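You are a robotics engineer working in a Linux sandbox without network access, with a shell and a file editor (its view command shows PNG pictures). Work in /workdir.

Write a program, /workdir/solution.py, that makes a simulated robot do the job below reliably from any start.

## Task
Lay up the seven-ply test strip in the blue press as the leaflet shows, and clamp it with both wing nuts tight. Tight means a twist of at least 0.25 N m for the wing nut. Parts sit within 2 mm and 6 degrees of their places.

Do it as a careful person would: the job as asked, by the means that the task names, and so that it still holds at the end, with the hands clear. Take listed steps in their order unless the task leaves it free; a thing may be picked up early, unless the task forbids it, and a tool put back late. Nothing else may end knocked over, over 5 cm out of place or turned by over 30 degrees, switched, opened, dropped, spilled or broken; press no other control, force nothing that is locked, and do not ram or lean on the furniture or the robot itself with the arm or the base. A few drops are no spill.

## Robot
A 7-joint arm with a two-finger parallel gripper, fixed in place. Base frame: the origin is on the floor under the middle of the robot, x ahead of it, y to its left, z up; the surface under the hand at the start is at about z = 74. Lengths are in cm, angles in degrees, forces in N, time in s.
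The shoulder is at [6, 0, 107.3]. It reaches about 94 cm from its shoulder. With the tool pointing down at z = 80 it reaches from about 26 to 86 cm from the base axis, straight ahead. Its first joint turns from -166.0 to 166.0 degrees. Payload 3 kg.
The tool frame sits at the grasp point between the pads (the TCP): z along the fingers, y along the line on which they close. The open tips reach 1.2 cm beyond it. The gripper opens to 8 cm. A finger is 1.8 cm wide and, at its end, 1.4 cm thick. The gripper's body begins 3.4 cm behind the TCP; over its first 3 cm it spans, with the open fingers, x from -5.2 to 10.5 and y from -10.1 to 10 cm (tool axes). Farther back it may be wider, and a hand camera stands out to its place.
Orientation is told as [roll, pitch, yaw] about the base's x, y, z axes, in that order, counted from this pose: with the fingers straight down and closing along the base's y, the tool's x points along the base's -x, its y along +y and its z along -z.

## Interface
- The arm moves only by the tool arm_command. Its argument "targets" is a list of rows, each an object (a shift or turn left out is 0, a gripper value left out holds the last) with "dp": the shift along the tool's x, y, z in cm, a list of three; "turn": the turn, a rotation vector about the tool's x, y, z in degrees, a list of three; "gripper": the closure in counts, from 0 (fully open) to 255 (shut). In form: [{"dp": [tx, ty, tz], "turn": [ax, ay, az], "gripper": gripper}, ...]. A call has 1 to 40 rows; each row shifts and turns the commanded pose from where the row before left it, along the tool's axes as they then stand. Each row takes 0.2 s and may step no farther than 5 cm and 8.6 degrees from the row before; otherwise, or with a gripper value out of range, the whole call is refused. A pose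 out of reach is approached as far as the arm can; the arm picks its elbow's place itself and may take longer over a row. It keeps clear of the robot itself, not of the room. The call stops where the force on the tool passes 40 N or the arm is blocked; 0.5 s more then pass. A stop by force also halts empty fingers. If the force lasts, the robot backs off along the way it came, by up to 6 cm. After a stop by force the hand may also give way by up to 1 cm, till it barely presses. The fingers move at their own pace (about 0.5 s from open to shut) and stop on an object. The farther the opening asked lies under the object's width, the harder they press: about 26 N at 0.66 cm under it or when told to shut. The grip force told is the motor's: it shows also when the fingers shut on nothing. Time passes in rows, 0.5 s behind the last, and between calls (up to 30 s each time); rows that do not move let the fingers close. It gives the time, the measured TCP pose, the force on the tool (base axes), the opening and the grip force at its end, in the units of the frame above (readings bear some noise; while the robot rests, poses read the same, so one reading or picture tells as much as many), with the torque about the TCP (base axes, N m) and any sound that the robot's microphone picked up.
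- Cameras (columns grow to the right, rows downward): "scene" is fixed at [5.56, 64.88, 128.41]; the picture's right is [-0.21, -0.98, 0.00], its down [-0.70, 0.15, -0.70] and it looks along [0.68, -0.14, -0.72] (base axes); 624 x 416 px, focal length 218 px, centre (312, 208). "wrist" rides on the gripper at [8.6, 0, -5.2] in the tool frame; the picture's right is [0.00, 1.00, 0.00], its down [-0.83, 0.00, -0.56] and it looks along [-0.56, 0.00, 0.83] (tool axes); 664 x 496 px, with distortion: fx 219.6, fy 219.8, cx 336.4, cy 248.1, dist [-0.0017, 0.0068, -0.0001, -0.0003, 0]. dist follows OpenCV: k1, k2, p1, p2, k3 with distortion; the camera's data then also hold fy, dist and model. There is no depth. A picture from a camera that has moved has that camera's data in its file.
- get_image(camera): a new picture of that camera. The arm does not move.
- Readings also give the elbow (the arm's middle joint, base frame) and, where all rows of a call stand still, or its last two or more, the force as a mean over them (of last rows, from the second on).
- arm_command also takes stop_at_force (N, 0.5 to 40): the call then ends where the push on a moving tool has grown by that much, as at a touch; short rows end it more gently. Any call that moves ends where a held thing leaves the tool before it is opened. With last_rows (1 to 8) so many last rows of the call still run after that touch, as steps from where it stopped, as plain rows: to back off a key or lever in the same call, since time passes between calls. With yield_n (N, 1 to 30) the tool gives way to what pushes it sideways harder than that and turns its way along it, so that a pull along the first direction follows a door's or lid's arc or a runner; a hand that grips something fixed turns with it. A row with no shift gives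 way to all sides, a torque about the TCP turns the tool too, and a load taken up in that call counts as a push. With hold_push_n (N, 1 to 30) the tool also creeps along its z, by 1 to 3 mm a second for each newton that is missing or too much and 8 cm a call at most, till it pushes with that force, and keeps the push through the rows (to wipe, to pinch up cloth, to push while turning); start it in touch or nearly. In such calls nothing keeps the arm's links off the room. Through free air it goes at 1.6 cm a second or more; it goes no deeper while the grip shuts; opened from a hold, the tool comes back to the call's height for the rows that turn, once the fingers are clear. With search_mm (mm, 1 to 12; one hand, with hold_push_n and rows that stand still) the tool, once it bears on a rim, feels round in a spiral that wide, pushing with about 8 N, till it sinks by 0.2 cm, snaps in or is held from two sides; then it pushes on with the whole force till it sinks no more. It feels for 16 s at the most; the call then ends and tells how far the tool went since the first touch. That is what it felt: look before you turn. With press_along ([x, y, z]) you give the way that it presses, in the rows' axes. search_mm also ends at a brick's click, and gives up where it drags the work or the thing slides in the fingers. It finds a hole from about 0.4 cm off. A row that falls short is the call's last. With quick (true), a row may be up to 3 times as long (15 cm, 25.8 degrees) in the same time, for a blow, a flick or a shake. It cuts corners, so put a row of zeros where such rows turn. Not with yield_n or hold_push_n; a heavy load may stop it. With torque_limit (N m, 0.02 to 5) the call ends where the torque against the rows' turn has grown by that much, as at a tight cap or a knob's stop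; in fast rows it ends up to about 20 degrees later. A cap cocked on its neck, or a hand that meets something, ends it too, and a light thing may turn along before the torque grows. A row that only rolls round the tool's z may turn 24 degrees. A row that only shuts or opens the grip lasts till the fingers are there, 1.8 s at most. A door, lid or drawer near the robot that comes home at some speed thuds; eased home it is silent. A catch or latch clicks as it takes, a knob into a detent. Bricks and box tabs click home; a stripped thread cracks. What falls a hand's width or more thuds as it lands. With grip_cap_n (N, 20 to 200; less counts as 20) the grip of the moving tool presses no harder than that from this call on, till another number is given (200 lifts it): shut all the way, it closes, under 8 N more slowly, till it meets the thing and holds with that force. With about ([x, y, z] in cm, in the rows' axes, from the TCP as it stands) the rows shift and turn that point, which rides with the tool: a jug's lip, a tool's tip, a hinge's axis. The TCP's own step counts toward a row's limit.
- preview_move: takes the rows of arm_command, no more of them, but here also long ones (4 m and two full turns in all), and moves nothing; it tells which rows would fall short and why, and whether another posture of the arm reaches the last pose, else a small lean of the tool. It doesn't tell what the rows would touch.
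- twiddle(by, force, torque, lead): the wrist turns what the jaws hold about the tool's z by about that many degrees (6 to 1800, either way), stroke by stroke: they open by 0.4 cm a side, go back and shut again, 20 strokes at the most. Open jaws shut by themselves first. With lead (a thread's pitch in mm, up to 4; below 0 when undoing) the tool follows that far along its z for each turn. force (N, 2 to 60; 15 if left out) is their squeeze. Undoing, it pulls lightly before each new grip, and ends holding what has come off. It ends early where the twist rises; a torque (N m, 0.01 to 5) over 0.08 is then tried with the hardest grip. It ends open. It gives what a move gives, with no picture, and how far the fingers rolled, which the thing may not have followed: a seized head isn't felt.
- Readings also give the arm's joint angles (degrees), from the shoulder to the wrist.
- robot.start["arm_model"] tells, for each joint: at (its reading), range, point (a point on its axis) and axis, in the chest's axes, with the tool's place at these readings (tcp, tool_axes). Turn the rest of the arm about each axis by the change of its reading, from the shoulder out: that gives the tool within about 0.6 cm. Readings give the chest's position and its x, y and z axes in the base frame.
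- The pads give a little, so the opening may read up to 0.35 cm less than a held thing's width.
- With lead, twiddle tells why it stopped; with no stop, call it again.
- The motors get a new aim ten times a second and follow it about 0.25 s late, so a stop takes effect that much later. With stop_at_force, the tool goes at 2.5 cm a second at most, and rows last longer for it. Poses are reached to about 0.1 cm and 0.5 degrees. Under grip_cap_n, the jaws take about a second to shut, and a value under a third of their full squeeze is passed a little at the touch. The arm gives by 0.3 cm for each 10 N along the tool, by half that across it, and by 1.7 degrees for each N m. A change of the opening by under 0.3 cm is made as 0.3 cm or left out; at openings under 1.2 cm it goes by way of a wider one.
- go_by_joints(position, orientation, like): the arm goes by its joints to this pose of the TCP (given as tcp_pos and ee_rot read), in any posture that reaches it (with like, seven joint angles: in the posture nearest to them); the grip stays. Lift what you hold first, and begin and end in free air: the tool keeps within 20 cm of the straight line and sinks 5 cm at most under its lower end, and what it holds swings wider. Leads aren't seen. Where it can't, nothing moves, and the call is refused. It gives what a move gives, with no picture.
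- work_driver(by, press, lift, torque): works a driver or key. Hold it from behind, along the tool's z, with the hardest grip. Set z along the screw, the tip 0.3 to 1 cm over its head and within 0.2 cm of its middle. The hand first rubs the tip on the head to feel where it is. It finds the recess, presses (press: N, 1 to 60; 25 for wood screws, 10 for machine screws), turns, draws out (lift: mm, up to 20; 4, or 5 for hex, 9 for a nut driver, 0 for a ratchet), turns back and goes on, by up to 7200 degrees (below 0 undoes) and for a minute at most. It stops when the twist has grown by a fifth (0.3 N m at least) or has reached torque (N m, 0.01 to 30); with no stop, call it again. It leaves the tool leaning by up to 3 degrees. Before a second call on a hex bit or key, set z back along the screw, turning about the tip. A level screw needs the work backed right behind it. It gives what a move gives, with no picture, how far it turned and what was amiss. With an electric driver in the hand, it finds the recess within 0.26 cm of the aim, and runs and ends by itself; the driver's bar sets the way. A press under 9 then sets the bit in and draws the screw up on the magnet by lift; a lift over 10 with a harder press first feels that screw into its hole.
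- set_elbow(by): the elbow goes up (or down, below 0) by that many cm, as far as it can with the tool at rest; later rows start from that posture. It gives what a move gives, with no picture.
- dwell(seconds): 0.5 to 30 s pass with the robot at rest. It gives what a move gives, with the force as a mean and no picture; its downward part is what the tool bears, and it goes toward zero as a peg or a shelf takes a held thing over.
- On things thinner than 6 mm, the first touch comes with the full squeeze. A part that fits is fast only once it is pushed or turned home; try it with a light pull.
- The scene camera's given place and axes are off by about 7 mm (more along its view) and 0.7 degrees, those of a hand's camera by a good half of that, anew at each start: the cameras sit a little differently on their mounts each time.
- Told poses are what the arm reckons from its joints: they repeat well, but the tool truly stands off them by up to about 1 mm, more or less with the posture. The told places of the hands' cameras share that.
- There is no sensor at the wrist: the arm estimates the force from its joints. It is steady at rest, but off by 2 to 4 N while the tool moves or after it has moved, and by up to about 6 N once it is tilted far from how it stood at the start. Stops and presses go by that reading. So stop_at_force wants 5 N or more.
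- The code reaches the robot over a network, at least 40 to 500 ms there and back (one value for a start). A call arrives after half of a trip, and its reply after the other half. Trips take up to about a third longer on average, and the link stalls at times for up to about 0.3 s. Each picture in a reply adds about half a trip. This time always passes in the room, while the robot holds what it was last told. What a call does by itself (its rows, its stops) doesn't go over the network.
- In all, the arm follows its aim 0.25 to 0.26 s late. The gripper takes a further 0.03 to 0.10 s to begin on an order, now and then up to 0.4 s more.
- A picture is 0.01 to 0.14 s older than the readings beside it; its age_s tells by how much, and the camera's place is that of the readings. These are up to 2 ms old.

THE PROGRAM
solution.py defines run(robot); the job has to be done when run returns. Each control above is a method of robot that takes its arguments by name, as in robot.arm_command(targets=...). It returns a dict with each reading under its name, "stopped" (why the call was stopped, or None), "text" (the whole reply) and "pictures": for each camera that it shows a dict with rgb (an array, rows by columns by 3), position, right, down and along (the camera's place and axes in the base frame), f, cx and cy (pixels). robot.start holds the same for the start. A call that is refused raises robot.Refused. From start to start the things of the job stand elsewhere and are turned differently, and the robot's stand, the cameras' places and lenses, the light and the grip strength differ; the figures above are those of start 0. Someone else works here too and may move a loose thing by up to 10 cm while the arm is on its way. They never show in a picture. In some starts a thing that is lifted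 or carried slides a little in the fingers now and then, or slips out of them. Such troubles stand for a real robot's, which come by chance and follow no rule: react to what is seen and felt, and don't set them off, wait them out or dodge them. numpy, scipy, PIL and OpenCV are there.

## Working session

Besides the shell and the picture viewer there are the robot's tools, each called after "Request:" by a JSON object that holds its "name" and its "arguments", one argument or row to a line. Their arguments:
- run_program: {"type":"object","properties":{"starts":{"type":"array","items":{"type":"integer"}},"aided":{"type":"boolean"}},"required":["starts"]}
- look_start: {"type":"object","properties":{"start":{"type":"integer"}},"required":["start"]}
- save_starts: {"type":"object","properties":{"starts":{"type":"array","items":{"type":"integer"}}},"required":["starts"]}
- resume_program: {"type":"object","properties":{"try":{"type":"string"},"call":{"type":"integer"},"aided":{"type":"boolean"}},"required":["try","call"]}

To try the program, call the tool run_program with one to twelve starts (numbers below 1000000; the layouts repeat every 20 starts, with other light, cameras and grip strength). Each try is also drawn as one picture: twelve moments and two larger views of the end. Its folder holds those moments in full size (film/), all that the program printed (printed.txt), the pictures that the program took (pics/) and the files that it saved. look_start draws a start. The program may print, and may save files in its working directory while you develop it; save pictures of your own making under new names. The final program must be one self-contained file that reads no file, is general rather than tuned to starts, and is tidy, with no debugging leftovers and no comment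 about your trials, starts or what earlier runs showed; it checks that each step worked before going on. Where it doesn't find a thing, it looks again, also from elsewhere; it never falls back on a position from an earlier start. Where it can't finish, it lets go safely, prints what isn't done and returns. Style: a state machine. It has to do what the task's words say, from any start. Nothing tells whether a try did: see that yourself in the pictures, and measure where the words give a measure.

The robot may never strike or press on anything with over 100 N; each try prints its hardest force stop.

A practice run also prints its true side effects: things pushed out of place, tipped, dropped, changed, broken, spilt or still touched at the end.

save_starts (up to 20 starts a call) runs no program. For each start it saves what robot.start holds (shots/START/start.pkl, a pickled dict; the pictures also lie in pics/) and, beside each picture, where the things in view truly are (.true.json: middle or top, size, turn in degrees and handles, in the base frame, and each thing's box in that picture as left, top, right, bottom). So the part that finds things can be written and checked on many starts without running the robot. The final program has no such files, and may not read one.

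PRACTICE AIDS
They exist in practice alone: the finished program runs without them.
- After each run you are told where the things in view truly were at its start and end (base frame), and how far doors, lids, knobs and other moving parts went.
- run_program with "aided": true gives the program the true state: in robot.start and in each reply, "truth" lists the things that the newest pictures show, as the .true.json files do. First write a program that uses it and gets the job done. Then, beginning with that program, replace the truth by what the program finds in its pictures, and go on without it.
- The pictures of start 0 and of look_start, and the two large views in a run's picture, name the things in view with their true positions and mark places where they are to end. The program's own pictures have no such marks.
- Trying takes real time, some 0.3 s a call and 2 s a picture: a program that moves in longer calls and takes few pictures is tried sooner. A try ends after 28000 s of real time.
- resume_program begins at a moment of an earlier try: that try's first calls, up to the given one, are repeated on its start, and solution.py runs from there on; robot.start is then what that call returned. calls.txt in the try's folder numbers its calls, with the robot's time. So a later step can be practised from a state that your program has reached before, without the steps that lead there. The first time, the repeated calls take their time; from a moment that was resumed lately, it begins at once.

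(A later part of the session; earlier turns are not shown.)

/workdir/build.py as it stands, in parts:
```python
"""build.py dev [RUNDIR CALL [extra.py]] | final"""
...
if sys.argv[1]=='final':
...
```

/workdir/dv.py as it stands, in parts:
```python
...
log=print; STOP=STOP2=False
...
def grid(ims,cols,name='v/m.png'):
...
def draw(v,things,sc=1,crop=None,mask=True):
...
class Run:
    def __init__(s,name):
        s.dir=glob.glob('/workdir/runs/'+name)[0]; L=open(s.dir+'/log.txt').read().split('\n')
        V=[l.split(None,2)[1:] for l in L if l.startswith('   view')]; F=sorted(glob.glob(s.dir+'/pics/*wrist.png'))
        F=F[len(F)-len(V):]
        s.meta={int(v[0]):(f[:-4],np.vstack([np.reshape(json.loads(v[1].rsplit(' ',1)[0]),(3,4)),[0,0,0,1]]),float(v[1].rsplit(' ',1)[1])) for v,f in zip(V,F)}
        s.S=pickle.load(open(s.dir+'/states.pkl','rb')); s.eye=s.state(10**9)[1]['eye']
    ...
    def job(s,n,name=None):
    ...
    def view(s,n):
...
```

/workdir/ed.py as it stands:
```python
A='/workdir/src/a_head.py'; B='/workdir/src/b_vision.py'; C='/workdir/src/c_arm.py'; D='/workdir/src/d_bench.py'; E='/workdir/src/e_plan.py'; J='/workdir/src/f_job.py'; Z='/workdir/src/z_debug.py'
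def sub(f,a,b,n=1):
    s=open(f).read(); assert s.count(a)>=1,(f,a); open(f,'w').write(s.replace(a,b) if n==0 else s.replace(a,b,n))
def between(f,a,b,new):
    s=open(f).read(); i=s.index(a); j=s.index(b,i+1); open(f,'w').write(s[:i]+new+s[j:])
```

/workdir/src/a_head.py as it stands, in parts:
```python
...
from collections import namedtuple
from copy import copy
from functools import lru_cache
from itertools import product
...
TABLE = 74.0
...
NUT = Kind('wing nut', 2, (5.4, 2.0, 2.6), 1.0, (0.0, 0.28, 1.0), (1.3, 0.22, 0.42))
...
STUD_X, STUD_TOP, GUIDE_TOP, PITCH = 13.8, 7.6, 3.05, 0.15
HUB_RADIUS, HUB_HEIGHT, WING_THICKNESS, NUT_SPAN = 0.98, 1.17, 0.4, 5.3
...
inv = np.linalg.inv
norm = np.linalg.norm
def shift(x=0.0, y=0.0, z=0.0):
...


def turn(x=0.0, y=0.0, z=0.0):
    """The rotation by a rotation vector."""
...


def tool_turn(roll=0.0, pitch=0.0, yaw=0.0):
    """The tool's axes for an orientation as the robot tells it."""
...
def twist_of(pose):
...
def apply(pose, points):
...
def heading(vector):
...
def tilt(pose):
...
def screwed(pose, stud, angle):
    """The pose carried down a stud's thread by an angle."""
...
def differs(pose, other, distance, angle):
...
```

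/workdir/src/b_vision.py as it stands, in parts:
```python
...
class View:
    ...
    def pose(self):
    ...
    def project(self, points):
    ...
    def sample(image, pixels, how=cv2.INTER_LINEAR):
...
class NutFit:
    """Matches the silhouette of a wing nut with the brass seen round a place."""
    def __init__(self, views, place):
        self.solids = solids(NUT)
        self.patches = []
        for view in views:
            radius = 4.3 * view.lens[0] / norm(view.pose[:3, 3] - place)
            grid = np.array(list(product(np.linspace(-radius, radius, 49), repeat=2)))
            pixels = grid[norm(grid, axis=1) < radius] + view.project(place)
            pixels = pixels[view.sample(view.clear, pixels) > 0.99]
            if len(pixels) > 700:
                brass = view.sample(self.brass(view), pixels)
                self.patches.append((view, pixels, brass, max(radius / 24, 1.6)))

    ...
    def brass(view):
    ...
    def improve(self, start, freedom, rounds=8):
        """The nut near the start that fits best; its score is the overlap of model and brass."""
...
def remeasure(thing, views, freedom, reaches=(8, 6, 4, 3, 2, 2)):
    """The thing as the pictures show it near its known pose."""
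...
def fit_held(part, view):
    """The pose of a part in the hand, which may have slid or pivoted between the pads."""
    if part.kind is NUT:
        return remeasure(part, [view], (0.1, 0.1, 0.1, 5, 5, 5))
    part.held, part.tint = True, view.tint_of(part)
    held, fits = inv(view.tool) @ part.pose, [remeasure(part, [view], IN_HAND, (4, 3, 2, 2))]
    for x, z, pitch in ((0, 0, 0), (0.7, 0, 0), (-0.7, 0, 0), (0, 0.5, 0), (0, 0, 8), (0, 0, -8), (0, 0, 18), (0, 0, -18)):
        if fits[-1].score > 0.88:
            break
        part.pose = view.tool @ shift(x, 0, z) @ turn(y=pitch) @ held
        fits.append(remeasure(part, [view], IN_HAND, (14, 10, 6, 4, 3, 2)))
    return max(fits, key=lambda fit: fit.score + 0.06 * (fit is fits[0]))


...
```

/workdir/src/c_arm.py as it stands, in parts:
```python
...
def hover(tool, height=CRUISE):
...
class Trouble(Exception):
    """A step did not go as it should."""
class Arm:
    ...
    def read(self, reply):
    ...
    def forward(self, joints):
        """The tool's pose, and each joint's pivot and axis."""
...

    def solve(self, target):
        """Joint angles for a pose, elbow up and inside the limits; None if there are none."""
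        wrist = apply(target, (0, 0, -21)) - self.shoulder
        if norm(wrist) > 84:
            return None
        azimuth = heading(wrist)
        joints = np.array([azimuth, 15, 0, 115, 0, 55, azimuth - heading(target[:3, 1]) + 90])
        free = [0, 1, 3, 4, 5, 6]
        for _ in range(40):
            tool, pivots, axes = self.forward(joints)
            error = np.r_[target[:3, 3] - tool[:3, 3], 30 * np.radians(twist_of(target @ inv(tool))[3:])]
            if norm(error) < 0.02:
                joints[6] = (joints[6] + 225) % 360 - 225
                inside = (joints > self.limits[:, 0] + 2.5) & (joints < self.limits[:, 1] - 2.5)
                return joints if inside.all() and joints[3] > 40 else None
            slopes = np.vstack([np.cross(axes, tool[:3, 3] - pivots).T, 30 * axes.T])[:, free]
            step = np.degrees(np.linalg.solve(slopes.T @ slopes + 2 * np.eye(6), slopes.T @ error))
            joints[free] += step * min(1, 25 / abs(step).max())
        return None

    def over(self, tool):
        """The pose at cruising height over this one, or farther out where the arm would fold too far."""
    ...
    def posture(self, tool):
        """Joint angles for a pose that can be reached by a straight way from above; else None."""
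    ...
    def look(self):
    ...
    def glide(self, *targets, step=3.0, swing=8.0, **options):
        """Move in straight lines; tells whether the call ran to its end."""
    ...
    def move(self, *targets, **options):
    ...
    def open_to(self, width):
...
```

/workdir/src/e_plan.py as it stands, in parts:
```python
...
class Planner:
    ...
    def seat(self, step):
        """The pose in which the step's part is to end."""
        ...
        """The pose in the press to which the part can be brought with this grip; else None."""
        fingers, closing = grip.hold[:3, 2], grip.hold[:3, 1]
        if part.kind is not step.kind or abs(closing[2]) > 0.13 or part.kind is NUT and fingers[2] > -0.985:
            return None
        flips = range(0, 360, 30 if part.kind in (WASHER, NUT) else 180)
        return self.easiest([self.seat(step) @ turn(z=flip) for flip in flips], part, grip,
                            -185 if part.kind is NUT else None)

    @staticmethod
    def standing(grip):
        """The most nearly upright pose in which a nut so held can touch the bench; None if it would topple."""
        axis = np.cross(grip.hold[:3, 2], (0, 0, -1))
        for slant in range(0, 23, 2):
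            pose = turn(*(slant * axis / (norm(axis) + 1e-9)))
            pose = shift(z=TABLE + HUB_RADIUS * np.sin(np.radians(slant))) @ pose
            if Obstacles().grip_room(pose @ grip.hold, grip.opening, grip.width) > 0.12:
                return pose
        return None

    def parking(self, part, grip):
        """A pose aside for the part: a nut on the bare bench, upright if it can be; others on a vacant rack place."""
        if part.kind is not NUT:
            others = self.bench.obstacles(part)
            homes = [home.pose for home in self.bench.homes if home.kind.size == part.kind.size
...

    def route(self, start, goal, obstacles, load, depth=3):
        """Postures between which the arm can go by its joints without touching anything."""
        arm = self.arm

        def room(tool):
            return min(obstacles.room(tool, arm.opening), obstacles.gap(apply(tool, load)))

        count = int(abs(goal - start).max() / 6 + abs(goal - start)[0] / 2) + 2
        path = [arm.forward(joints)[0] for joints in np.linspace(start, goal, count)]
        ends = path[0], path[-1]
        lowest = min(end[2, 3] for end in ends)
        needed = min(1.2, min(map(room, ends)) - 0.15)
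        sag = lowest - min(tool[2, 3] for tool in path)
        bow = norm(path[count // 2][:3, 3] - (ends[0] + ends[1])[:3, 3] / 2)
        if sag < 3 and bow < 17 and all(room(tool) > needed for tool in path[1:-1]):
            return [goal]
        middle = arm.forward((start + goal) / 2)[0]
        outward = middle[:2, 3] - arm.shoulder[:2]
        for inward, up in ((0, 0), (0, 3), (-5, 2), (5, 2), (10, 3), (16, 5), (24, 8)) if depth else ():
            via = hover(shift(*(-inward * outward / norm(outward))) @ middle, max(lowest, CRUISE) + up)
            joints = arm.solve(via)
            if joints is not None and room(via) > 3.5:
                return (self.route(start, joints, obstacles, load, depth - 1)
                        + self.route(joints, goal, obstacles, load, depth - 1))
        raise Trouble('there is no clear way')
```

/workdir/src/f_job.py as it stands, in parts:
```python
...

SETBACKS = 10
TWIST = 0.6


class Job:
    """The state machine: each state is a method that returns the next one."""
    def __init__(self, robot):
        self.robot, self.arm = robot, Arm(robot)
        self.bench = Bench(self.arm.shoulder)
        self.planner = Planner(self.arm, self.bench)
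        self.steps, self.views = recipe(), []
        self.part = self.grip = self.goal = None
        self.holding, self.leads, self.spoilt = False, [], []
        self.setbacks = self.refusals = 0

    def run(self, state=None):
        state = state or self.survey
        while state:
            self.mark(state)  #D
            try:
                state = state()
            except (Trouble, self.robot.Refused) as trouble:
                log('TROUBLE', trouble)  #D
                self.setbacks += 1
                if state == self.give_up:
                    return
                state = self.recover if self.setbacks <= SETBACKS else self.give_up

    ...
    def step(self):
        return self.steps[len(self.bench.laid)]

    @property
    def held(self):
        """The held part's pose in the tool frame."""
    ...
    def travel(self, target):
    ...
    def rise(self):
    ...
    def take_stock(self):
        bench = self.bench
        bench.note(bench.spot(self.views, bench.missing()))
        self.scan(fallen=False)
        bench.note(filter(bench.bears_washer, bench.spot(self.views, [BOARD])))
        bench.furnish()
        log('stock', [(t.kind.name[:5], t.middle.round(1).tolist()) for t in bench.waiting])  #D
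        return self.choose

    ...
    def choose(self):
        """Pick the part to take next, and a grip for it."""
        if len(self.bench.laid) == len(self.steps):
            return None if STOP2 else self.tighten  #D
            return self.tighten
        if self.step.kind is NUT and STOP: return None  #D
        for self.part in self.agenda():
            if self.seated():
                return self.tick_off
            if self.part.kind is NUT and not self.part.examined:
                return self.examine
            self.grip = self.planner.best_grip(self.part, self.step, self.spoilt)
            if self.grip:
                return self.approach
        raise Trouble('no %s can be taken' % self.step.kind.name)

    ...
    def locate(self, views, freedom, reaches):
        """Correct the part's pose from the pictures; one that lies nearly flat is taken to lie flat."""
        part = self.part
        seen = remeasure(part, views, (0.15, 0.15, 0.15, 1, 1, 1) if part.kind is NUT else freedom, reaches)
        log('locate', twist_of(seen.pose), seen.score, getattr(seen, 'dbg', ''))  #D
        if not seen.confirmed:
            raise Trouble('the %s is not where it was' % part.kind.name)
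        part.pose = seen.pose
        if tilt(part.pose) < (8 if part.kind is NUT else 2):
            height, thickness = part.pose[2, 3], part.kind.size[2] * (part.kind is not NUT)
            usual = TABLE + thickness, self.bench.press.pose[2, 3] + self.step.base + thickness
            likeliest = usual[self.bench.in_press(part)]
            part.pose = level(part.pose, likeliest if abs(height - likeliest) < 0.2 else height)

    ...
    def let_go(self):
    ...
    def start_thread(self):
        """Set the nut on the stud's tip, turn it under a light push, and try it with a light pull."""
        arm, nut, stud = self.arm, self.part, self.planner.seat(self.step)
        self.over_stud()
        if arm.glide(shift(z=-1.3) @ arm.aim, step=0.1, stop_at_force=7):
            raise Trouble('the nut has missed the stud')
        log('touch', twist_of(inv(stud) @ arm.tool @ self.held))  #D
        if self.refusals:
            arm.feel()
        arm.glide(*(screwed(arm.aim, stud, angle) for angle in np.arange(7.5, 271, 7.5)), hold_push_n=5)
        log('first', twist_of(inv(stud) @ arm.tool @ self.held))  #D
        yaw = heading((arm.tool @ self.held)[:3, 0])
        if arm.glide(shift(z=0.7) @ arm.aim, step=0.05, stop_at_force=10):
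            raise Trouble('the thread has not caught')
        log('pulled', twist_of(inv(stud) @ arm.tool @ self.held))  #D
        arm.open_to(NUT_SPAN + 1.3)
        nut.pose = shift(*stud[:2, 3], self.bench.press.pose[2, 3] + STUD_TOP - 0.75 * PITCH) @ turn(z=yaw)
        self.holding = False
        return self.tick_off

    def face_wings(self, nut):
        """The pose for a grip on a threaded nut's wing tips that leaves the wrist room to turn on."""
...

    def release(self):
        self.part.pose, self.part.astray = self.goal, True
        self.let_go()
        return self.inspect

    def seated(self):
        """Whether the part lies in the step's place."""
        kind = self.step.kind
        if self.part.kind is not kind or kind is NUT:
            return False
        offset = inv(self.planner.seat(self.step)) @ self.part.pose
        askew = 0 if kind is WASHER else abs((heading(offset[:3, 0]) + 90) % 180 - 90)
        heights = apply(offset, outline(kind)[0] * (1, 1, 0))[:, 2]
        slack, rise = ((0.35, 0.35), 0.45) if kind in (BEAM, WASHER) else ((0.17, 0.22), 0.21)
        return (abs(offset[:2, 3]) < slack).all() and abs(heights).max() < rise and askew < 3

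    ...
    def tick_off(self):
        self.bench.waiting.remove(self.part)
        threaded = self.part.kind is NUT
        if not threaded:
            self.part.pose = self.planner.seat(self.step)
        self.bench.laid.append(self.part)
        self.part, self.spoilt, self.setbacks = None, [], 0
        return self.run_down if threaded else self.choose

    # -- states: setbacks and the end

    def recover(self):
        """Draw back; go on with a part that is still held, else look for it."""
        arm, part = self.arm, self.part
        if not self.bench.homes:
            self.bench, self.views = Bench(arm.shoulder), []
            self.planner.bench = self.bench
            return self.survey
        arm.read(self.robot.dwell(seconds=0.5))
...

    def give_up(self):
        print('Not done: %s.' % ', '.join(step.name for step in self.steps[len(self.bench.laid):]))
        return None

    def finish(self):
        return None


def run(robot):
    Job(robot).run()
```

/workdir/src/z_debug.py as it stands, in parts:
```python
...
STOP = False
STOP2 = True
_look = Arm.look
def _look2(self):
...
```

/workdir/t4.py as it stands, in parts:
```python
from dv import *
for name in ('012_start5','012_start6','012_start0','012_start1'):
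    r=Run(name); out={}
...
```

```bash
cd /workdir && cat > t5.py <<'EOF'
from dv import *
ims=[]
for name in ('016_start6','012_start1','012_start5','012_start6'):
    r=Run(name); L=open(r.dir+'/log.txt').read().split('\n')
    for i,l in enumerate(L):
        if l.startswith('  in hand') and l.rstrip()[-1]!=']':
            n=int(L[i-1].split()[1]); j=r.job(n)
            if j.part is None or j.part.kind is not NUT: continue
            v=r.view(n); p=v.tool@j.held; fit=NutFit([v],apply(p,(0,0,1.2)))
            out=[fit.improve(p,f) for f in ((1e-3,)*6,(0.1,0.1,0.1,.01,.01,.01),(0.1,0.1,0.1,5,5,5))]
            print(name,n,'w',v.__dict__.get('o',''),'tilt',round(tilt(p),1),[round(o.score,2) for o in out],twist_of(inv(v.tool)@out[1].pose@j.grip.hold)[:3],twist_of(inv(v.tool)@out[2].pose@j.grip.hold))
            c=v.project(apply(p,(0,0,1.2))); box=(c[0]-75,c[1]-50,c[0]+75,c[1]+50)
            im=draw(v,[out[0]],2,box,False).copy(); cv2.putText(im,str(n),(4,18),0,.6,(0,255,0),2)
            b=NutFit.brass(v)[int(box[1]):int(box[3]),int(box[0]):int(box[2])]
            ims.append(np.hstack([im[:200],cv2.cvtColor(cv2.resize((b*255).astype(np.uint8),(150,200)),cv2.COLOR_GRAY2BGR)[:im.shape[0]]]))
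grid(ims[:24],4)
EOF
python t5.py
```

```text
016_start6 466 w  tilt 93.3 [np.float64(0.88), np.float64(0.91), np.float64(0.91)] [ 0.01 -0.05  0.05] [ 0.04 -0.04  0.03  0.13 -0.98  1.49]
016_start6 468 w  tilt 17.1 [np.float64(0.61), np.float64(0.76), np.float64(0.79)] [0.12 0.04 0.24] [ 0.38  0.02  0.12 -0.81 -7.21 -0.6 ]
016_start6 470 w  tilt 7.6 [np.float64(0.81), np.float64(0.81), np.float64(0.81)] [-0.   -0.    0.01] [ 0.03 -0.01 -0.02 -0.44 -1.21 -0.38]
016_start6 488 w  tilt 0.1 [np.float64(0.84), np.float64(0.87), np.float64(0.87)] [ 0.02 -0.01  0.07] [ 0.01 -0.02  0.07  0.08  0.3  -0.55]
016_start6 490 w  tilt 4.6 [np.float64(0.75), np.float64(0.76), np.float64(0.76)] [-0.05  0.02  0.04] [-0.12  0.03  0.06  0.35  3.14  0.37]
016_start6 498 w  tilt 2.6 [np.float64(0.85), np.float64(0.86), np.float64(0.86)] [ 0.02 -0.   -0.04] [ 0.08  0.01 -0.05  0.03 -2.73  0.79]
016_start6 500 w  tilt 5.3 [np.float64(0.85), np.float64(0.86), np.float64(0.86)] [ 0.03 -0.   -0.02] [ 0.05  0.01 -0.03  0.19 -1.1   0.61]
016_start6 502 w  tilt 5.3 [np.float64(0.86), np.float64(0.87), np.float64(0.87)] [ 0.03  0.   -0.02] [ 0.05  0.01 -0.03  0.26 -1.08  0.7 ]
016_start6 504 w  tilt 2.5 [np.float64(0.87), np.float64(0.88), np.float64(0.88)] [ 0.03 -0.02 -0.02] [ 0.03 -0.04 -0.02 -0.42  0.12 -2.08]
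016_start6 522 w  tilt 0.0 [np.float64(0.85), np.float64(0.86), np.float64(0.86)] [ 0.04 -0.06 -0.03] [ 0.07 -0.07 -0.03 -1.22 -1.03  0.15]
016_start6 524 w  tilt 3.0 [np.float64(0.74), np.float64(0.75), np.float64(0.75)] [-0.05  0.02  0.07] [-0.16  0.03  0.11  0.11  4.54  0.62]
012_start1 296 w  tilt 92.0 [0.0, 0.0, 0.0] [0. 0. 0.] [ 0.  0.  0.  0. -0. -0.]
012_start1 298 w  tilt 92.1 [0.0, 0.0, 0.0] [ 0. -0. -0.] [ 0. -0. -0.  0. -0. -0.]
012_start1 356 w  tilt 77.0 [np.float64(0.51), np.float64(0.61), np.float64(0.62)] [-0.1   0.1  -0.16] [-0.13  0.12 -0.12  0.4   1.28  5.84]
012_start1 358 w  tilt 75.2 [np.float64(0.66), np.float64(0.76), np.float64(0.79)] [-0.08  0.1  -0.12] [-0.1   0.15 -0.07  1.96  1.27  5.7 ]
012_start1 360 w  tilt 77.4 [np.float64(0.85), np.float64(0.86), np.float64(0.86)] [ 0.    0.   -0.02] [-0.01  0.   -0.02 -0.21 -0.94  0.05]
012_start1 434 w  tilt 93.2 [np.float64(0.68), np.float64(0.69), np.float64(0.7)] [ 0.02 -0.    0.06] [ 0.14 -0.   -0.01  0.01 -3.75  0.24]
012_start1 436 w  tilt 13.2 [np.float64(0.88), np.float64(0.88), np.float64(0.88)] [-0.01 -0.01  0.01] [ 0.08 -0.01 -0.04  0.37 -2.85  0.02]
012_start1 454 w  tilt 0.1 [np.float64(0.9), np.float64(0.9), np.float64(0.91)] [ 0.01 -0.04  0.01] [ 0.05 -0.04 -0.    0.58 -1.68 -0.37]
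012_start1 456 w  tilt 1.0 [np.float64(0.84), np.float64(0.85), np.float64(0.85)] [ 0.   -0.01  0.  ] [ 0.01 -0.01 -0.    0.47 -0.55  0.  ]
012_start5 323 w  tilt 88.2 [np.float64(0.72), np.float64(0.75), np.float64(0.75)] [-0.03  0.07 -0.02] [-0.03  0.05  0.01  0.69  1.41  0.97]
012_start5 325 w  tilt 91.0 [np.float64(0.66), np.float64(0.66), np.float64(0.66)] [ 0.02  0.01 -0.01] [ 0.02  0.01 -0.01  0.11 -0.8   0.55]
012_start5 392 w  tilt 89.5 [np.float64(0.88), np.float64(0.89), np.float64(0.9)] [-0.04 -0.   -0.03] [-0.01  0.01 -0.04  0.96 -0.85  0.64]
012_start5 394 w  tilt 23.4 [np.float64(0.76), np.float64(0.77), np.float64(0.77)] [ 0.03  0.01 -0.01] [ 0.02  0.01 -0.01  0.1   0.37  0.56]
012_start5 426 w  tilt 0.1 [np.float64(0.83), np.float64(0.83), np.float64(0.83)] [0.02 0.01 0.03] [ 0.01  0.01  0.03 -0.04  0.56 -0.48]
012_start5 428 w  tilt 1.1 [np.float64(0.75), np.float64(0.78), np.float64(0.79)] [ 0.02 -0.04  0.05] [ 0.   -0.04  0.06 -0.23  1.12  0.99]
012_start6 292 w  tilt 90.1 [np.float64(0.88), np.float64(0.9), np.float64(0.9)] [-0.01 -0.03 -0.06] [-0.   -0.03 -0.09  0.61  1.13 -0.6 ]
012_start6 294 w  tilt 90.6 [np.float64(0.91), np.float64(0.91), np.float64(0.91)] [ 0.04 -0.   -0.01] [ 0.04 -0.01 -0.02 -0.1   0.32 -0.38]
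012_start6 386 w  tilt 90.1 [np.float64(0.64), np.float64(0.66), np.float64(0.66)] [ 0.   -0.01 -0.04] [-0.   -0.01 -0.04  0.33  0.51 -0.72]
012_start6 388 w  tilt 4.8 [np.float64(0.64), np.float64(0.64), np.float64(0.64)] [ 0.02 -0.01 -0.01] [ 0.02 -0.01 -0.01 -0.13  0.37 -0.21]
012_start6 406 w  tilt 0.1 [np.float64(0.86), np.float64(0.86), np.float64(0.86)] [ 0.06 -0.03 -0.01] [ 0.08 -0.03 -0.02  0.14 -1.2   0.12]
012_start6 408 w  tilt 3.9 [np.float64(0.84), np.float64(0.84), np.float64(0.84)] [-0.03  0.02  0.03] [-0.08  0.02  0.04  0.06  2.31  0.41]
```

View /workdir/v/m.png

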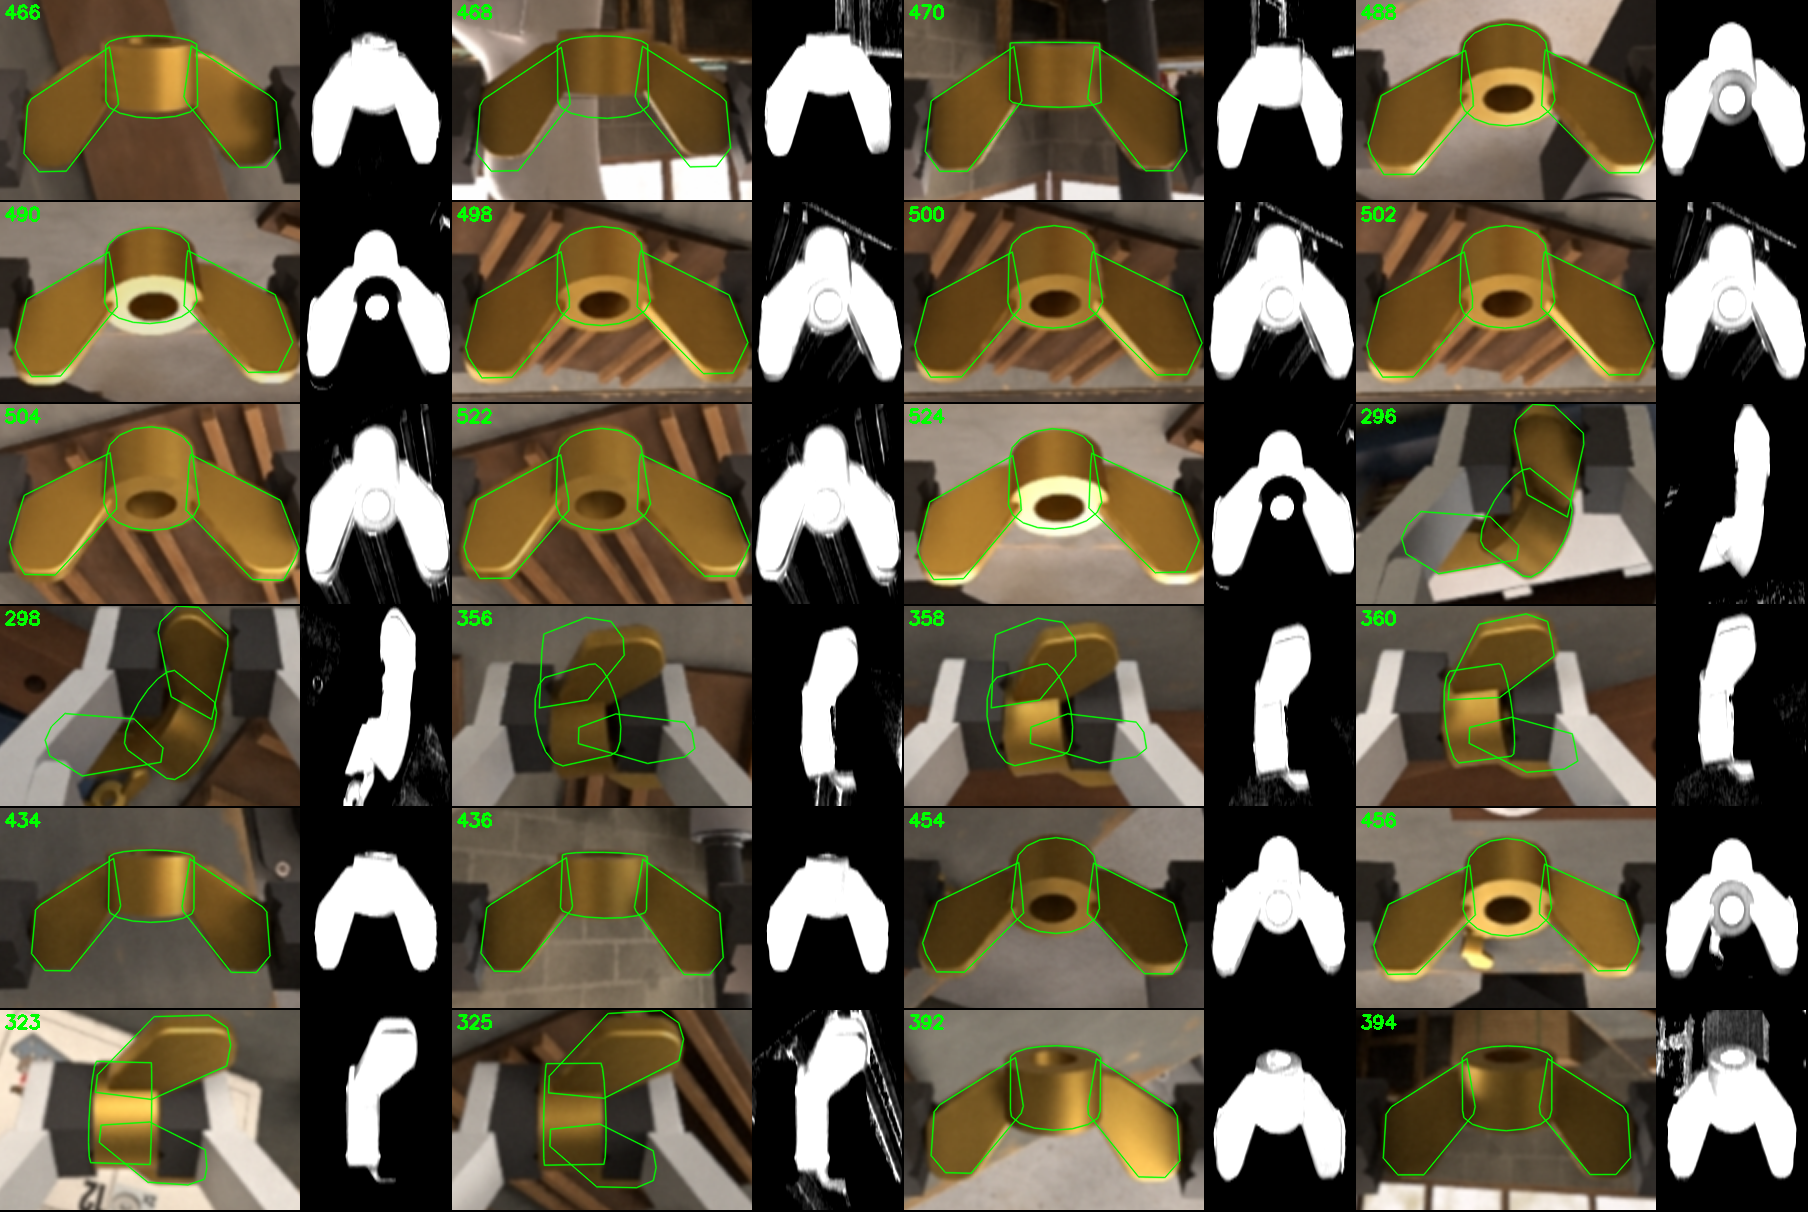

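```bash
cd /workdir && python - <<'EOF'
from ed import *
sub(B,'''            pixels = pixels[view.sample(view.clear, pixels) > 0.99]
            if len(pixels) > 700:
''','''            pixels = pixels[view.sample(view.clear, pixels) > 0.99]
            if len(pixels) > 700:
                pixels = pixels[~self.glare(view, pixels)]
''')
sub(B,'''    @staticmethod
    def brass(view):''','''    @staticmethod
    def glare(view, pixels):
        """Where a highlight may have bleached the brass."""
        red, green, blue = view.sample(view.rgb, pixels).T
        return (green > 185) & ((green > 240) | (np.log(green / (blue + 1)) > view.eye.grey[2] + 0.1))

    @staticmethod
    def brass(view):''')
EOF
python t5.py | sed 's/np.float64//g'
```

```text
016_start6 466 w  tilt 93.3 [(0.88), (0.91), (0.91)] [ 0.01 -0.05  0.05] [ 0.04 -0.04  0.03  0.13 -0.98  1.49]
016_start6 468 w  tilt 17.1 [(0.61), (0.76), (0.79)] [0.12 0.04 0.24] [ 0.38  0.02  0.12 -1.03 -7.3  -0.74]
016_start6 470 w  tilt 7.6 [(0.81), (0.81), (0.81)] [-0.   -0.    0.01] [ 0.03 -0.01 -0.02 -0.44 -1.21 -0.38]
016_start6 488 w  tilt 0.1 [(0.86), (0.88), (0.88)] [ 0.02 -0.01  0.05] [ 0.04 -0.01  0.05 -0.11 -0.78 -0.57]
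016_start6 490 w  tilt 4.6 [(0.84), (0.84), (0.85)] [-0.04  0.01  0.02] [-0.09  0.02  0.03  0.95  2.25  0.56]
016_start6 498 w  tilt 2.6 [(0.86), (0.86), (0.86)] [ 0.01 -0.02 -0.04] [ 0.08 -0.01 -0.06 -0.35 -2.62  0.2 ]
016_start6 500 w  tilt 5.3 [(0.86), (0.86), (0.86)] [ 0.03 -0.01 -0.02] [ 0.05  0.   -0.03  0.08 -1.01  0.5 ]
016_start6 502 w  tilt 5.3 [(0.87), (0.87), (0.87)] [ 0.02 -0.01 -0.02] [ 0.05  0.   -0.03  0.11 -0.95  0.57]
016_start6 504 w  tilt 2.5 [(0.87), (0.88), (0.88)] [ 0.03 -0.02 -0.02] [ 0.03 -0.04 -0.02 -0.51  0.12 -2.46]
016_start6 522 w  tilt 0.0 [(0.85), (0.86), (0.86)] [ 0.04 -0.06 -0.03] [ 0.07 -0.07 -0.03 -1.22 -1.03  0.15]
016_start6 524 w  tilt 3.0 [(0.86), (0.86), (0.86)] [-0.02  0.02 -0.01] [-0.04  0.03 -0.    0.48  0.41  1.02]
012_start1 296 w  tilt 92.0 [0.0, 0.0, 0.0] [0. 0. 0.] [ 0.  0.  0.  0. -0. -0.]
012_start1 298 w  tilt 92.1 [0.0, 0.0, 0.0] [ 0. -0. -0.] [ 0. -0. -0.  0. -0. -0.]
012_start1 356 w  tilt 77.0 [(0.51), (0.61), (0.62)] [-0.1   0.1  -0.16] [-0.13  0.12 -0.12  0.4   1.28  5.84]
012_start1 358 w  tilt 75.2 [(0.66), (0.76), (0.79)] [-0.08  0.1  -0.12] [-0.1   0.15 -0.07  1.96  1.27  5.7 ]
012_start1 360 w  tilt 77.4 [(0.85), (0.86), (0.86)] [ 0.    0.   -0.02] [-0.01  0.   -0.02 -0.21 -0.94  0.05]
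012_start1 434 w  tilt 93.2 [(0.68), (0.69), (0.7)] [ 0.02 -0.    0.06] [ 0.14 -0.   -0.01  0.01 -3.75  0.24]
012_start1 436 w  tilt 13.2 [(0.88), (0.88), (0.88)] [-0.01 -0.01  0.01] [ 0.08 -0.01 -0.04  0.37 -2.85  0.02]
012_start1 454 w  tilt 0.1 [(0.9), (0.9), (0.91)] [ 0.01 -0.04  0.01] [ 0.05 -0.04 -0.    0.58 -1.68 -0.37]
012_start1 456 w  tilt 1.0 [(0.85), (0.86), (0.86)] [ 0. -0. -0.] [ 0.02 -0.01 -0.01  0.45 -0.79 -0.01]
012_start5 323 w  tilt 88.2 [(0.71), (0.74), (0.74)] [-0.03  0.07 -0.02] [-0.03  0.05  0.01  0.69  1.41  0.97]
012_start5 325 w  tilt 91.0 [(0.66), (0.66), (0.66)] [ 0.02  0.01 -0.01] [ 0.02  0.01 -0.01  0.11 -0.8   0.55]
012_start5 392 w  tilt 89.5 [(0.88), (0.9), (0.9)] [-0.04 -0.   -0.04] [ 0.02  0.   -0.06  0.24 -1.64  0.26]
012_start5 394 w  tilt 23.4 [(0.76), (0.77), (0.77)] [ 0.03  0.01 -0.01] [ 0.02  0.01 -0.01  0.1   0.37  0.56]
012_start5 426 w  tilt 0.1 [(0.84), (0.84), (0.84)] [0.02 0.01 0.03] [ 0.01  0.01  0.03 -0.05  0.56 -0.48]
012_start5 428 w  tilt 1.1 [(0.76), (0.78), (0.79)] [ 0.02 -0.04  0.04] [ 0.01 -0.04  0.05 -0.38  0.8   0.95]
012_start6 292 w  tilt 90.1 [(0.88), (0.9), (0.9)] [-0.01 -0.03 -0.06] [-0.   -0.03 -0.09  0.61  1.13 -0.6 ]
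012_start6 294 w  tilt 90.6 [(0.91), (0.91), (0.91)] [ 0.04 -0.   -0.01] [ 0.04 -0.01 -0.02 -0.1   0.32 -0.38]
012_start6 386 w  tilt 90.1 [(0.64), (0.66), (0.66)] [ 0.   -0.01 -0.05] [-0.   -0.01 -0.04  0.34  0.52 -0.7 ]
012_start6 388 w  tilt 4.8 [(0.64), (0.64), (0.64)] [ 0.02 -0.01 -0.01] [ 0.02 -0.01 -0.01 -0.12  0.38 -0.21]
012_start6 406 w  tilt 0.1 [(0.86), (0.86), (0.86)] [ 0.06 -0.03 -0.01] [ 0.08 -0.03 -0.02  0.14 -1.2   0.12]
012_start6 408 w  tilt 3.9 [(0.85), (0.85), (0.85)] [-0.03  0.02  0.01] [-0.06  0.02  0.02 -0.07  1.28  0.45]
```

```bash
cd /workdir && grep -hE '^  (placed|TROUBLE|butted)' runs/012_start0/log.txt runs/012_start5/log.txt | cut -c1-190
```

```text
  placed face veneer of ply 1 [-0.09  0.03 -0.04  0.07 -0.06 -0.01] [(15, 1.0), (40, 0.93), (15, 0.73), (40, 0.97), (0, 0)]
  butted [ 7.1  -0.01  1.28 -0.1   0.13 -0.21]
  placed crossband 1 of ply 2 [-0.01 -0.01 -0.02 -0.07 -0.04 -0.06] [(15, 0.47), (21, 0.86), (0, 0), (21, 0.95), (0, 0)]
  butted [ 0.14  0.02  1.28  0.1  -0.01 -0.08]
  placed crossband 2 of ply 2 [-0.08  0.03 -0.01 -0.08  0.05  0.02] [(15, 0.8), (21, 0.9), (0, 0), (21, 1.0), (0, 0)]
  TROUBLE the crossband 3 of ply 2 does not go in
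  butted [-7.15 -0.03  0.81  0.19 -0.4   0.17]
  placed crossband 3 of ply 2 [-0.09 -0.03 -0.   -0.04  0.04 -0.1 ] [(15, 1.0), (21, 0.86), (0, 0), (21, 0.86), (0, 0)]
  placed core veneer of ply 3 [-0.06  0.02 -0.04  0.03  0.07  0.17] [(15, 1.0), (40, 0.9), (15, 0.4), (40, 0.95), (0, 0)]
  butted [ 6.83  0.02  1.91 -0.1   0.01 -0.19]
  placed crossband 1 of ply 4 [-0.05  0.01 -0.01  0.02  0.2  -0.23] [(15, 0.8), (21, 0.81), (0, 0), (21, 1.0), (0, 0)]
  butted [ 0.15  0.03  1.77 -0.1   0.23 -0.03]
  placed crossband 2 of ply 4 [-0.07  0.05 -0.01 -0.2   0.15 -0.02] [(15, 0.93), (21, 0.9), (0, 0), (21, 1.0), (0, 0)]
  TROUBLE the crossband 3 of ply 4 does not go in
  butted [ -7.19   0.03   1.45   0.18   0.   180.  ]
  placed crossband 3 of ply 4 [-0.04 -0.01 -0.    0.03  0.15 -0.05] [(15, 0.67), (21, 1.0), (0, 0), (21, 0.81), (0, 0)]
  placed core veneer of ply 5 [-0.02  0.06 -0.06 -0.03 -0.3   0.01] [(15, 0.73), (40, 0.8), (15, 1.0), (40, 1.0), (0, 0)]
  butted [ 6.79  0.    2.43 -0.1   0.08 -0.04]
  placed crossband 1 of ply 6 [-0.04  0.02 -0.01 -0.01  0.15 -0.13] [(15, 1.0), (21, 0.86), (0, 0), (21, 1.0), (0, 0)]
  butted [ 0.45 -0.03  2.58 -0.1   0.16 -0.03]
  placed crossband 2 of ply 6 [-0.2  -0.04  0.06 -0.02 -0.42 -0.07] [(15, 0.4), (21, 0.86), (0, 0), (21, 0.86), (0, 0)]
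  TROUBLE the crossband 2 of ply 6 does not lie right
  TROUBLE the crossband is not where it was
  TROUBLE the crossband is not where it was
  TROUBLE the crossband is not where it was
  TROUBLE the crossband is not where it was
  TROUBLE the crossband is not where it was
  TROUBLE the crossband is not where it was
  TROUBLE no crossband can be taken
  TROUBLE no crossband can be taken
  TROUBLE the crossband is not where it was
  TROUBLE the crossband is not where it was
  placed face veneer of ply 1 [-0.07 -0.09 -0.05 -0.06 -0.64  0.08] [(15, 1.0), (40, 0.88), (15, 1.0), (40, 0.97), (0, 0)]
  butted [ 6.81  0.05  1.34 -0.2   0.11 -0.03]
  placed crossband 1 of ply 2 [-0.09 -0.08  0.03 -0.07  0.18 -0.15] [(15, 0.87), (21, 0.81), (0, 0), (21, 0.9), (0, 0)]
  butted [ 0.14  0.02  1.15  0.1  -0.09  0.01]
  placed crossband 2 of ply 2 [ 0.11 -0.06  0.06 -0.02 -0.48 -0.05] [(15, 0.47), (21, 0.86), (0, 0), (21, 1.0), (0, 0)]
  TROUBLE the crossband 3 of ply 2 does not go in
  butted [  -7.2     0.      1.11    0.63    0.   -179.81]
  placed crossband 3 of ply 2 [-0.11  0.03  0.02  0.02  0.11  0.16] [(15, 0.93), (21, 0.81), (0, 0), (21, 0.71), (0, 0)]
  placed core veneer of ply 3 [ 0.08 -0.08  0.01 -0.08 -0.73  0.05] [(15, 0.6), (40, 0.85), (15, 0.93), (40, 0.93), (0, 0)]
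  butted [ 7.12  0.02  1.8   0.1   0.09 -0.19]
  placed crossband 1 of ply 4 [-0.08 -0.06  0.02 -0.08  0.32 -0.02] [(15, 0.93), (21, 0.81), (0, 0), (21, 0.95), (0, 0)]
  butted [-0.29 -0.02  2.01 -0.1  -0.01 -0.06]
  placed crossband 2 of ply 4 [-0.06 -0.09  0.04 -0.03 -0.03 -0.01] [(15, 0.87), (21, 0.9), (0, 0), (21, 1.0), (0, 0)]
  butted [  -7.12   -0.      1.77   -0.01   -0.16 -179.84]
  placed crossband 3 of ply 4 [-0.11  0.05  0.03  0.06  0.09  0.18] [(15, 0.93), (21, 0.9), (0, 0), (21, 0.81), (0, 0)]
  placed core veneer of ply 5 [ 0.03 -0.06 -0.06 -0.09  0.51  0.21] [(15, 1.0), (40, 0.82), (15, 0.87), (40, 0.95), (0, 0)]
  butted [ 7.07 -0.02  2.42  0.    0.24  0.12]
  placed crossband 1 of ply 6 [-0.12 -0.11  0.04 -0.16  0.45 -0.14] [(15, 1.0), (21, 0.95), (0, 0), (21, 0.9), (0, 0)]
  butted [ 0.11 -0.01  2.39  0.    0.09  0.  ]
  placed crossband 2 of ply 6 [-0.07 -0.09  0.02 -0.19 -0.04 -0.05] [(15, 0.93), (21, 0.9), (0, 0), (21, 1.0), (0, 0)]
  butted [-7.5  -0.02  2.64 -0.   -0.06 -0.08]
  placed crossband 3 of ply 6 [-0.09 -0.08  0.03 -0.07 -0.15 -0.64] [(15, 1.0), (21, 0.81), (0, 0), (21, 1.0), (0, 0)]
  placed face veneer of ply 7 [ 0.05 -0.06 -0.04 -0.08 -0.51  0.08] [(15, 0.93), (40, 0.88), (15, 1.0), (40, 1.0), (0, 0)]
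  TROUBLE the pressure plate is not where it was
  placed pressure plate [-0.15 -0.06 -0.06 -0.04 -0.11  0.08] [(15, 1.0), (29, 1.0), (0, 0), (29, 1.0), (0, 0)]
  placed clamp beam [-0.08 -0.08 -0.13 -0.18 -0.38  0.11] [(12, 0.58), (39, 0.97), (0, 0), (39, 1.0), (28, 0.64)]
  placed washer 1 [-0.06  0.   -0.03 -0.02 -0.15 -0.  ] [(10, 1.0), (5, 1.0), (0, 0), (9, 1.0), (9, 0.67)]
  placed washer 2 [-0.12 -0.02 -0.06 -0.09  0.3  -0.  ] [(10, 1.0), (5, 1.0), (4, 0.75), (9, 1.0), (11, 0.73)]
  TROUBLE the nut is not where it was
```

```bash
cd /workdir && python - <<'EOF'
from ed import *
# kinematics: keep the elbow's swivel for ways between two postures
sub(C,'''    def solve(self, target):
        """Joint angles for a pose, elbow up and inside the limits; None if there are none."""''','''    def solve(self, target, like=None):
        """Joint angles for a pose inside the limits, with the elbow up or like given ones; None if there are none."""''')
sub(C,'''        joints = np.array([azimuth, 15, 0, 115, 0, 55, azimuth - heading(target[:3, 1]) + 90])
''','''        joints = np.array([azimuth, 15, 0, 115, 0, 55, azimuth - heading(target[:3, 1]) + 90] if like is None else like)
''')
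sub(E,'''        middle = arm.forward((start + goal) / 2)[0]
''','''        halfway = (start + goal) / 2
        middle = arm.forward(halfway)[0]
''')
sub(E,"            joints = arm.solve(via)\n","            joints = arm.solve(via, halfway)\n")
sub(E,"obstacles, load, depth=3):","obstacles, load, depth=4):")
sub(B,'''        return remeasure(part, [view], (0.1, 0.1, 0.1, 5, 5, 5))
''','''        slid_only, turned = (remeasure(part, [view], (0.1, 0.1, 0.1) + (angle,) * 3) for angle in (0.01, 5))
        return turned if turned.score > slid_only.score + 0.02 else slid_only
''')
sub(J,"SETBACKS = 10\nTWIST = 0.6\n","SETBACKS = 10\nTWIST = 0.7\n# Fingers that stand FORK apart meet a nut's wings at CONTACT degrees from their line.\nFORK, CONTACT, PLAY = 3.2, 32, 33\n")
sub(J,"        self.setbacks = self.refusals = 0\n","        self.setbacks = self.refusals = self.firm = 0\n        self.nut = None\n")
sub(J,"        return self.steps[len(self.bench.laid)]\n","        return self.steps[min(len(self.bench.laid), len(self.steps) - 1)]\n")
sub(J,"            return None if STOP2 else self.tighten  #D\n","")
between(J,"        arm.open_to(NUT_SPAN + 1.3)\n        nut.pose = shift(*stud","    def release(self)",'''        nut.pose = shift(*stud[:2, 3], self.bench.press.pose[2, 3] + STUD_TOP - 0.75 * PITCH) @ turn(z=yaw)
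        self.let_go()
        return self.tick_off

''')
sub(J,"return self.run_down if threaded else self.choose","return self.choose")
sub(J,'''        threaded = self.part.kind is NUT
        if not threaded:
''','''        self.part.examined = False
        if self.part.kind is not NUT:
''')
sub(J,'''        if self.part.kind is not kind or kind is NUT:
            return False
        offset = inv(self.planner.seat(self.step)) @ self.part.pose
''','''        if self.part.kind is not kind:
            return False
        offset = inv(self.planner.seat(self.step)) @ self.part.pose
        if kind is NUT:
            return self.part.examined and norm(offset[:2, 3]) < 0.3 and abs(offset[2, 3]) < 1.1 and tilt(offset) < 6
''')
sub(J,"    # -- states: setbacks and the end\n",'''    # -- states: clamping

    def straddle(self, nut):
        """The pose in which the fingers stand beside a threaded nut's wings, and how far the wrist can turn on."""
        tools = [nut.pose @ shift(z=1.9) @ tool_turn(yaw=yaw + CONTACT + PLAY) for yaw in (90, 270)]
        ways = [(115 - joints[6], tool) for tool in tools for joints in [self.arm.posture(tool)] if joints is not None]
        if not ways:
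            raise Trouble('a nut is out of reach')
        return max(ways, key=lambda way: way[0])

    def drive(self, nut, angle, pace):
        """Turn a threaded nut with the fingers' sides; tells how far it went and whether it resisted."""
        arm = self.arm
        self.travel(arm.over(self.straddle(nut)[1]))
        if abs(arm.opening - FORK) > 0.2:
            arm.open_to(FORK)
        if not nut.examined:
            seen = remeasure(nut, [arm.look()], (0.05, 0.05, 0.1, 0.5, 0.5, 15))
            log('threaded', twist_of(inv(nut.pose) @ seen.pose), seen.score)  #D
            if seen.confirmed:
                nut.pose = nut.pose @ turn(z=twist_of(inv(nut.pose) @ seen.pose)[5])
        room, tool = self.straddle(nut)
        if differs(arm.aim, arm.over(tool), 0.5, 20):
            self.travel(arm.over(tool))
        nut.examined = arm.glide(hover(tool, tool[2, 3] + 2.2), tool, step=1.0, stop_at_force=12)
        if not nut.examined:
            raise Trouble('the fingers have landed on a wing')
        sweep = min(angle + PLAY, room)
        arm.glide(screwed(tool, nut.pose, sweep / 2), screwed(tool, nut.pose, sweep), swing=pace, torque_limit=TWIST)
        resisted = bool(arm.stopped) and arm.reply['wrist_torque'][2] > 0.5
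        turned = max(0, (heading(tool[:3, 0]) - heading(arm.tool[:3, 0]) + 30) % 360 - 30 - PLAY)
        nut.pose = screwed(nut.pose, nut.pose, turned)
        log('stroke', round(turned), arm.reply['wrist_torque'][2], arm.stopped, nut.pose[2, 3] - self.bench.press.pose[2, 3])  #D
        eased = arm.aim @ turn(z=-12)
        arm.move(eased, hover(eased))
        return turned, resisted

    def tighten(self):
        """Bring the two nuts down by turns, so that the beam stays level, until neither will go farther."""
        nuts = self.bench.laid[-2:]
        nut = self.nut = nuts[self.nut is nuts[0]]
        height = nut.pose[2, 3] - self.planner.seat(self.step)[2, 3]
        if height < -0.6:
            return self.lose_nut
        turned, resisted = self.drive(nut, 180, 8) if height > 0.2 else self.drive(nut, 110, 3.6)
        if resisted and height > 0.5:
            raise Trouble('a nut jams on its stud')
        self.firm = self.firm + 1 if resisted and turned < 20 else 0
        return self.finish if self.firm == 2 else self.tighten

    def lose_nut(self):
        """A nut that turns without end is not on its stud: its step is to be done again."""
        place = self.bench.laid.index(self.nut)
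        self.steps.append(self.steps.pop(place))
        self.leads = [self.bench.laid.pop(place).middle]
        return self.search

    # -- states: setbacks and the end
''')
between(J,"    def give_up(self)","def run(robot)",'''    def give_up(self):
        """Tell what is left to do, and put down what is held."""
        arm, left = self.arm, [step.name for step in self.steps[len(self.bench.laid):]]
        print('Not done: %s.' % ', '.join(left + ['tightening the nuts']))
        if self.holding:
            with suppress(Trouble, self.robot.Refused):
                self.rise()
                goal = self.planner.parking(self.part, self.grip)
                self.travel(None if goal is None else arm.over(goal @ self.grip.hold))
            arm.glide(hover(arm.aim, TABLE + 1.2), step=0.8, stop_at_force=8)
            self.let_go()
        return self.finish

    def finish(self):
        """Take the hand well clear of the work."""
        arm = self.arm
        self.rise()
        arm.open_to(8)
        arm.move(shift(z=8) @ arm.aim)
        return None


''')
sub(J,"                if state == self.give_up:\n","                if state in (self.give_up, self.finish):\n")
sub(A,"from copy import copy\n","from contextlib import suppress\nfrom copy import copy\n")
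sub(J,'''        if not seen.confirmed:
            raise Trouble('the %s is not where it was' % part.kind.name)
        part.pose = seen.pose
''','''        if not seen.confirmed and not (part.astray and seen.score > 0.5):
            raise Trouble('the %s is not where it was' % part.kind.name)
        part.pose = seen.pose
''')
sub(Z,"STOP2 = True\n","")
EOF
cat > ex7.py <<'EOF'
def extra(job):
    job.firm=0; job.nut=None
    for n in job.bench.laid: n.examined=False
    job.run(job.choose)
EOF
python build.py dev 016_start6 567 ex7.py
```

```text
/workdir/runs/016_start6 (567, 'choose', 19)
```

Request:
{"name": "resume_program", "arguments": {
  "try": "016_start6",
  "call": 567
}}

```text
start 6: the program ran to its end; ended at 6386 s after 2312 calls; force stops 0; side effects: none; picture: runs/019_start6/film.png
truly, at the start (base frame, cm): face veneer middle [58.2, 3.5, 75.9], turned -71.0 degrees; crossband middle [-1.4, 59.3, 76.0], turned -52.0 degrees; crossband middle [4.7, 52.4, 76.0], turned -49.0 degrees; crossband middle [10.7, 45.4, 76.0], turned -50.0 degrees; core veneer middle [65.9, 6.4, 75.9], turned -69.0 degrees; crossband middle [4.9, 64.7, 76.0], turned -47.0 degrees; crossband middle [10.9, 57.8, 76.0], turned -49.0 degrees; crossband middle [17.0, 50.8, 76.0], turned -49.0 degrees; core veneer middle [81.3, 12.0, 75.9], turned -70.0 degrees; crossband middle [11.2, 70.2, 76.0], turned -52.0 degrees; crossband middle [17.2, 63.2, 76.0], turned -51.0 degrees; crossband middle [23.2, 56.3, 76.0], turned -47.0 degrees; face veneer middle [73.5, 9.4, 75.9], turned -70.0 degrees; pressure plate middle [27.8, 27.4, 74.5], turned -48.0 degrees; clamp beam middle [39.9, 27.4, 75.5], turned -40.0 degrees; thick washer middle [25.8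, 74.9, 75.8], turned -48.0 degrees
truly, at the end (base frame, cm): pressure plate middle [45.7, 37.1, 78.5], turned -45.0 degrees; clamp beam middle [45.7, 37.1, 80.5], turned -45.0 degrees; thick washer middle [55.4, 27.3, 82.2], turned -94.0 degrees; thick washer middle [35.9, 46.9, 82.2], turned 24.0 degrees; wing nut middle [55.4, 27.4, 83.7], turned 11.0 degrees; wing nut middle [35.9, 46.9, 83.7], turned -118.0 degrees; long stick board middle [69.7, 7.8, 74.9], turned -70.0 degrees; leaflet middle [66.2, 58.0, 87.3], turned -49.0 degrees
laid 19 t 6385.7 []
```

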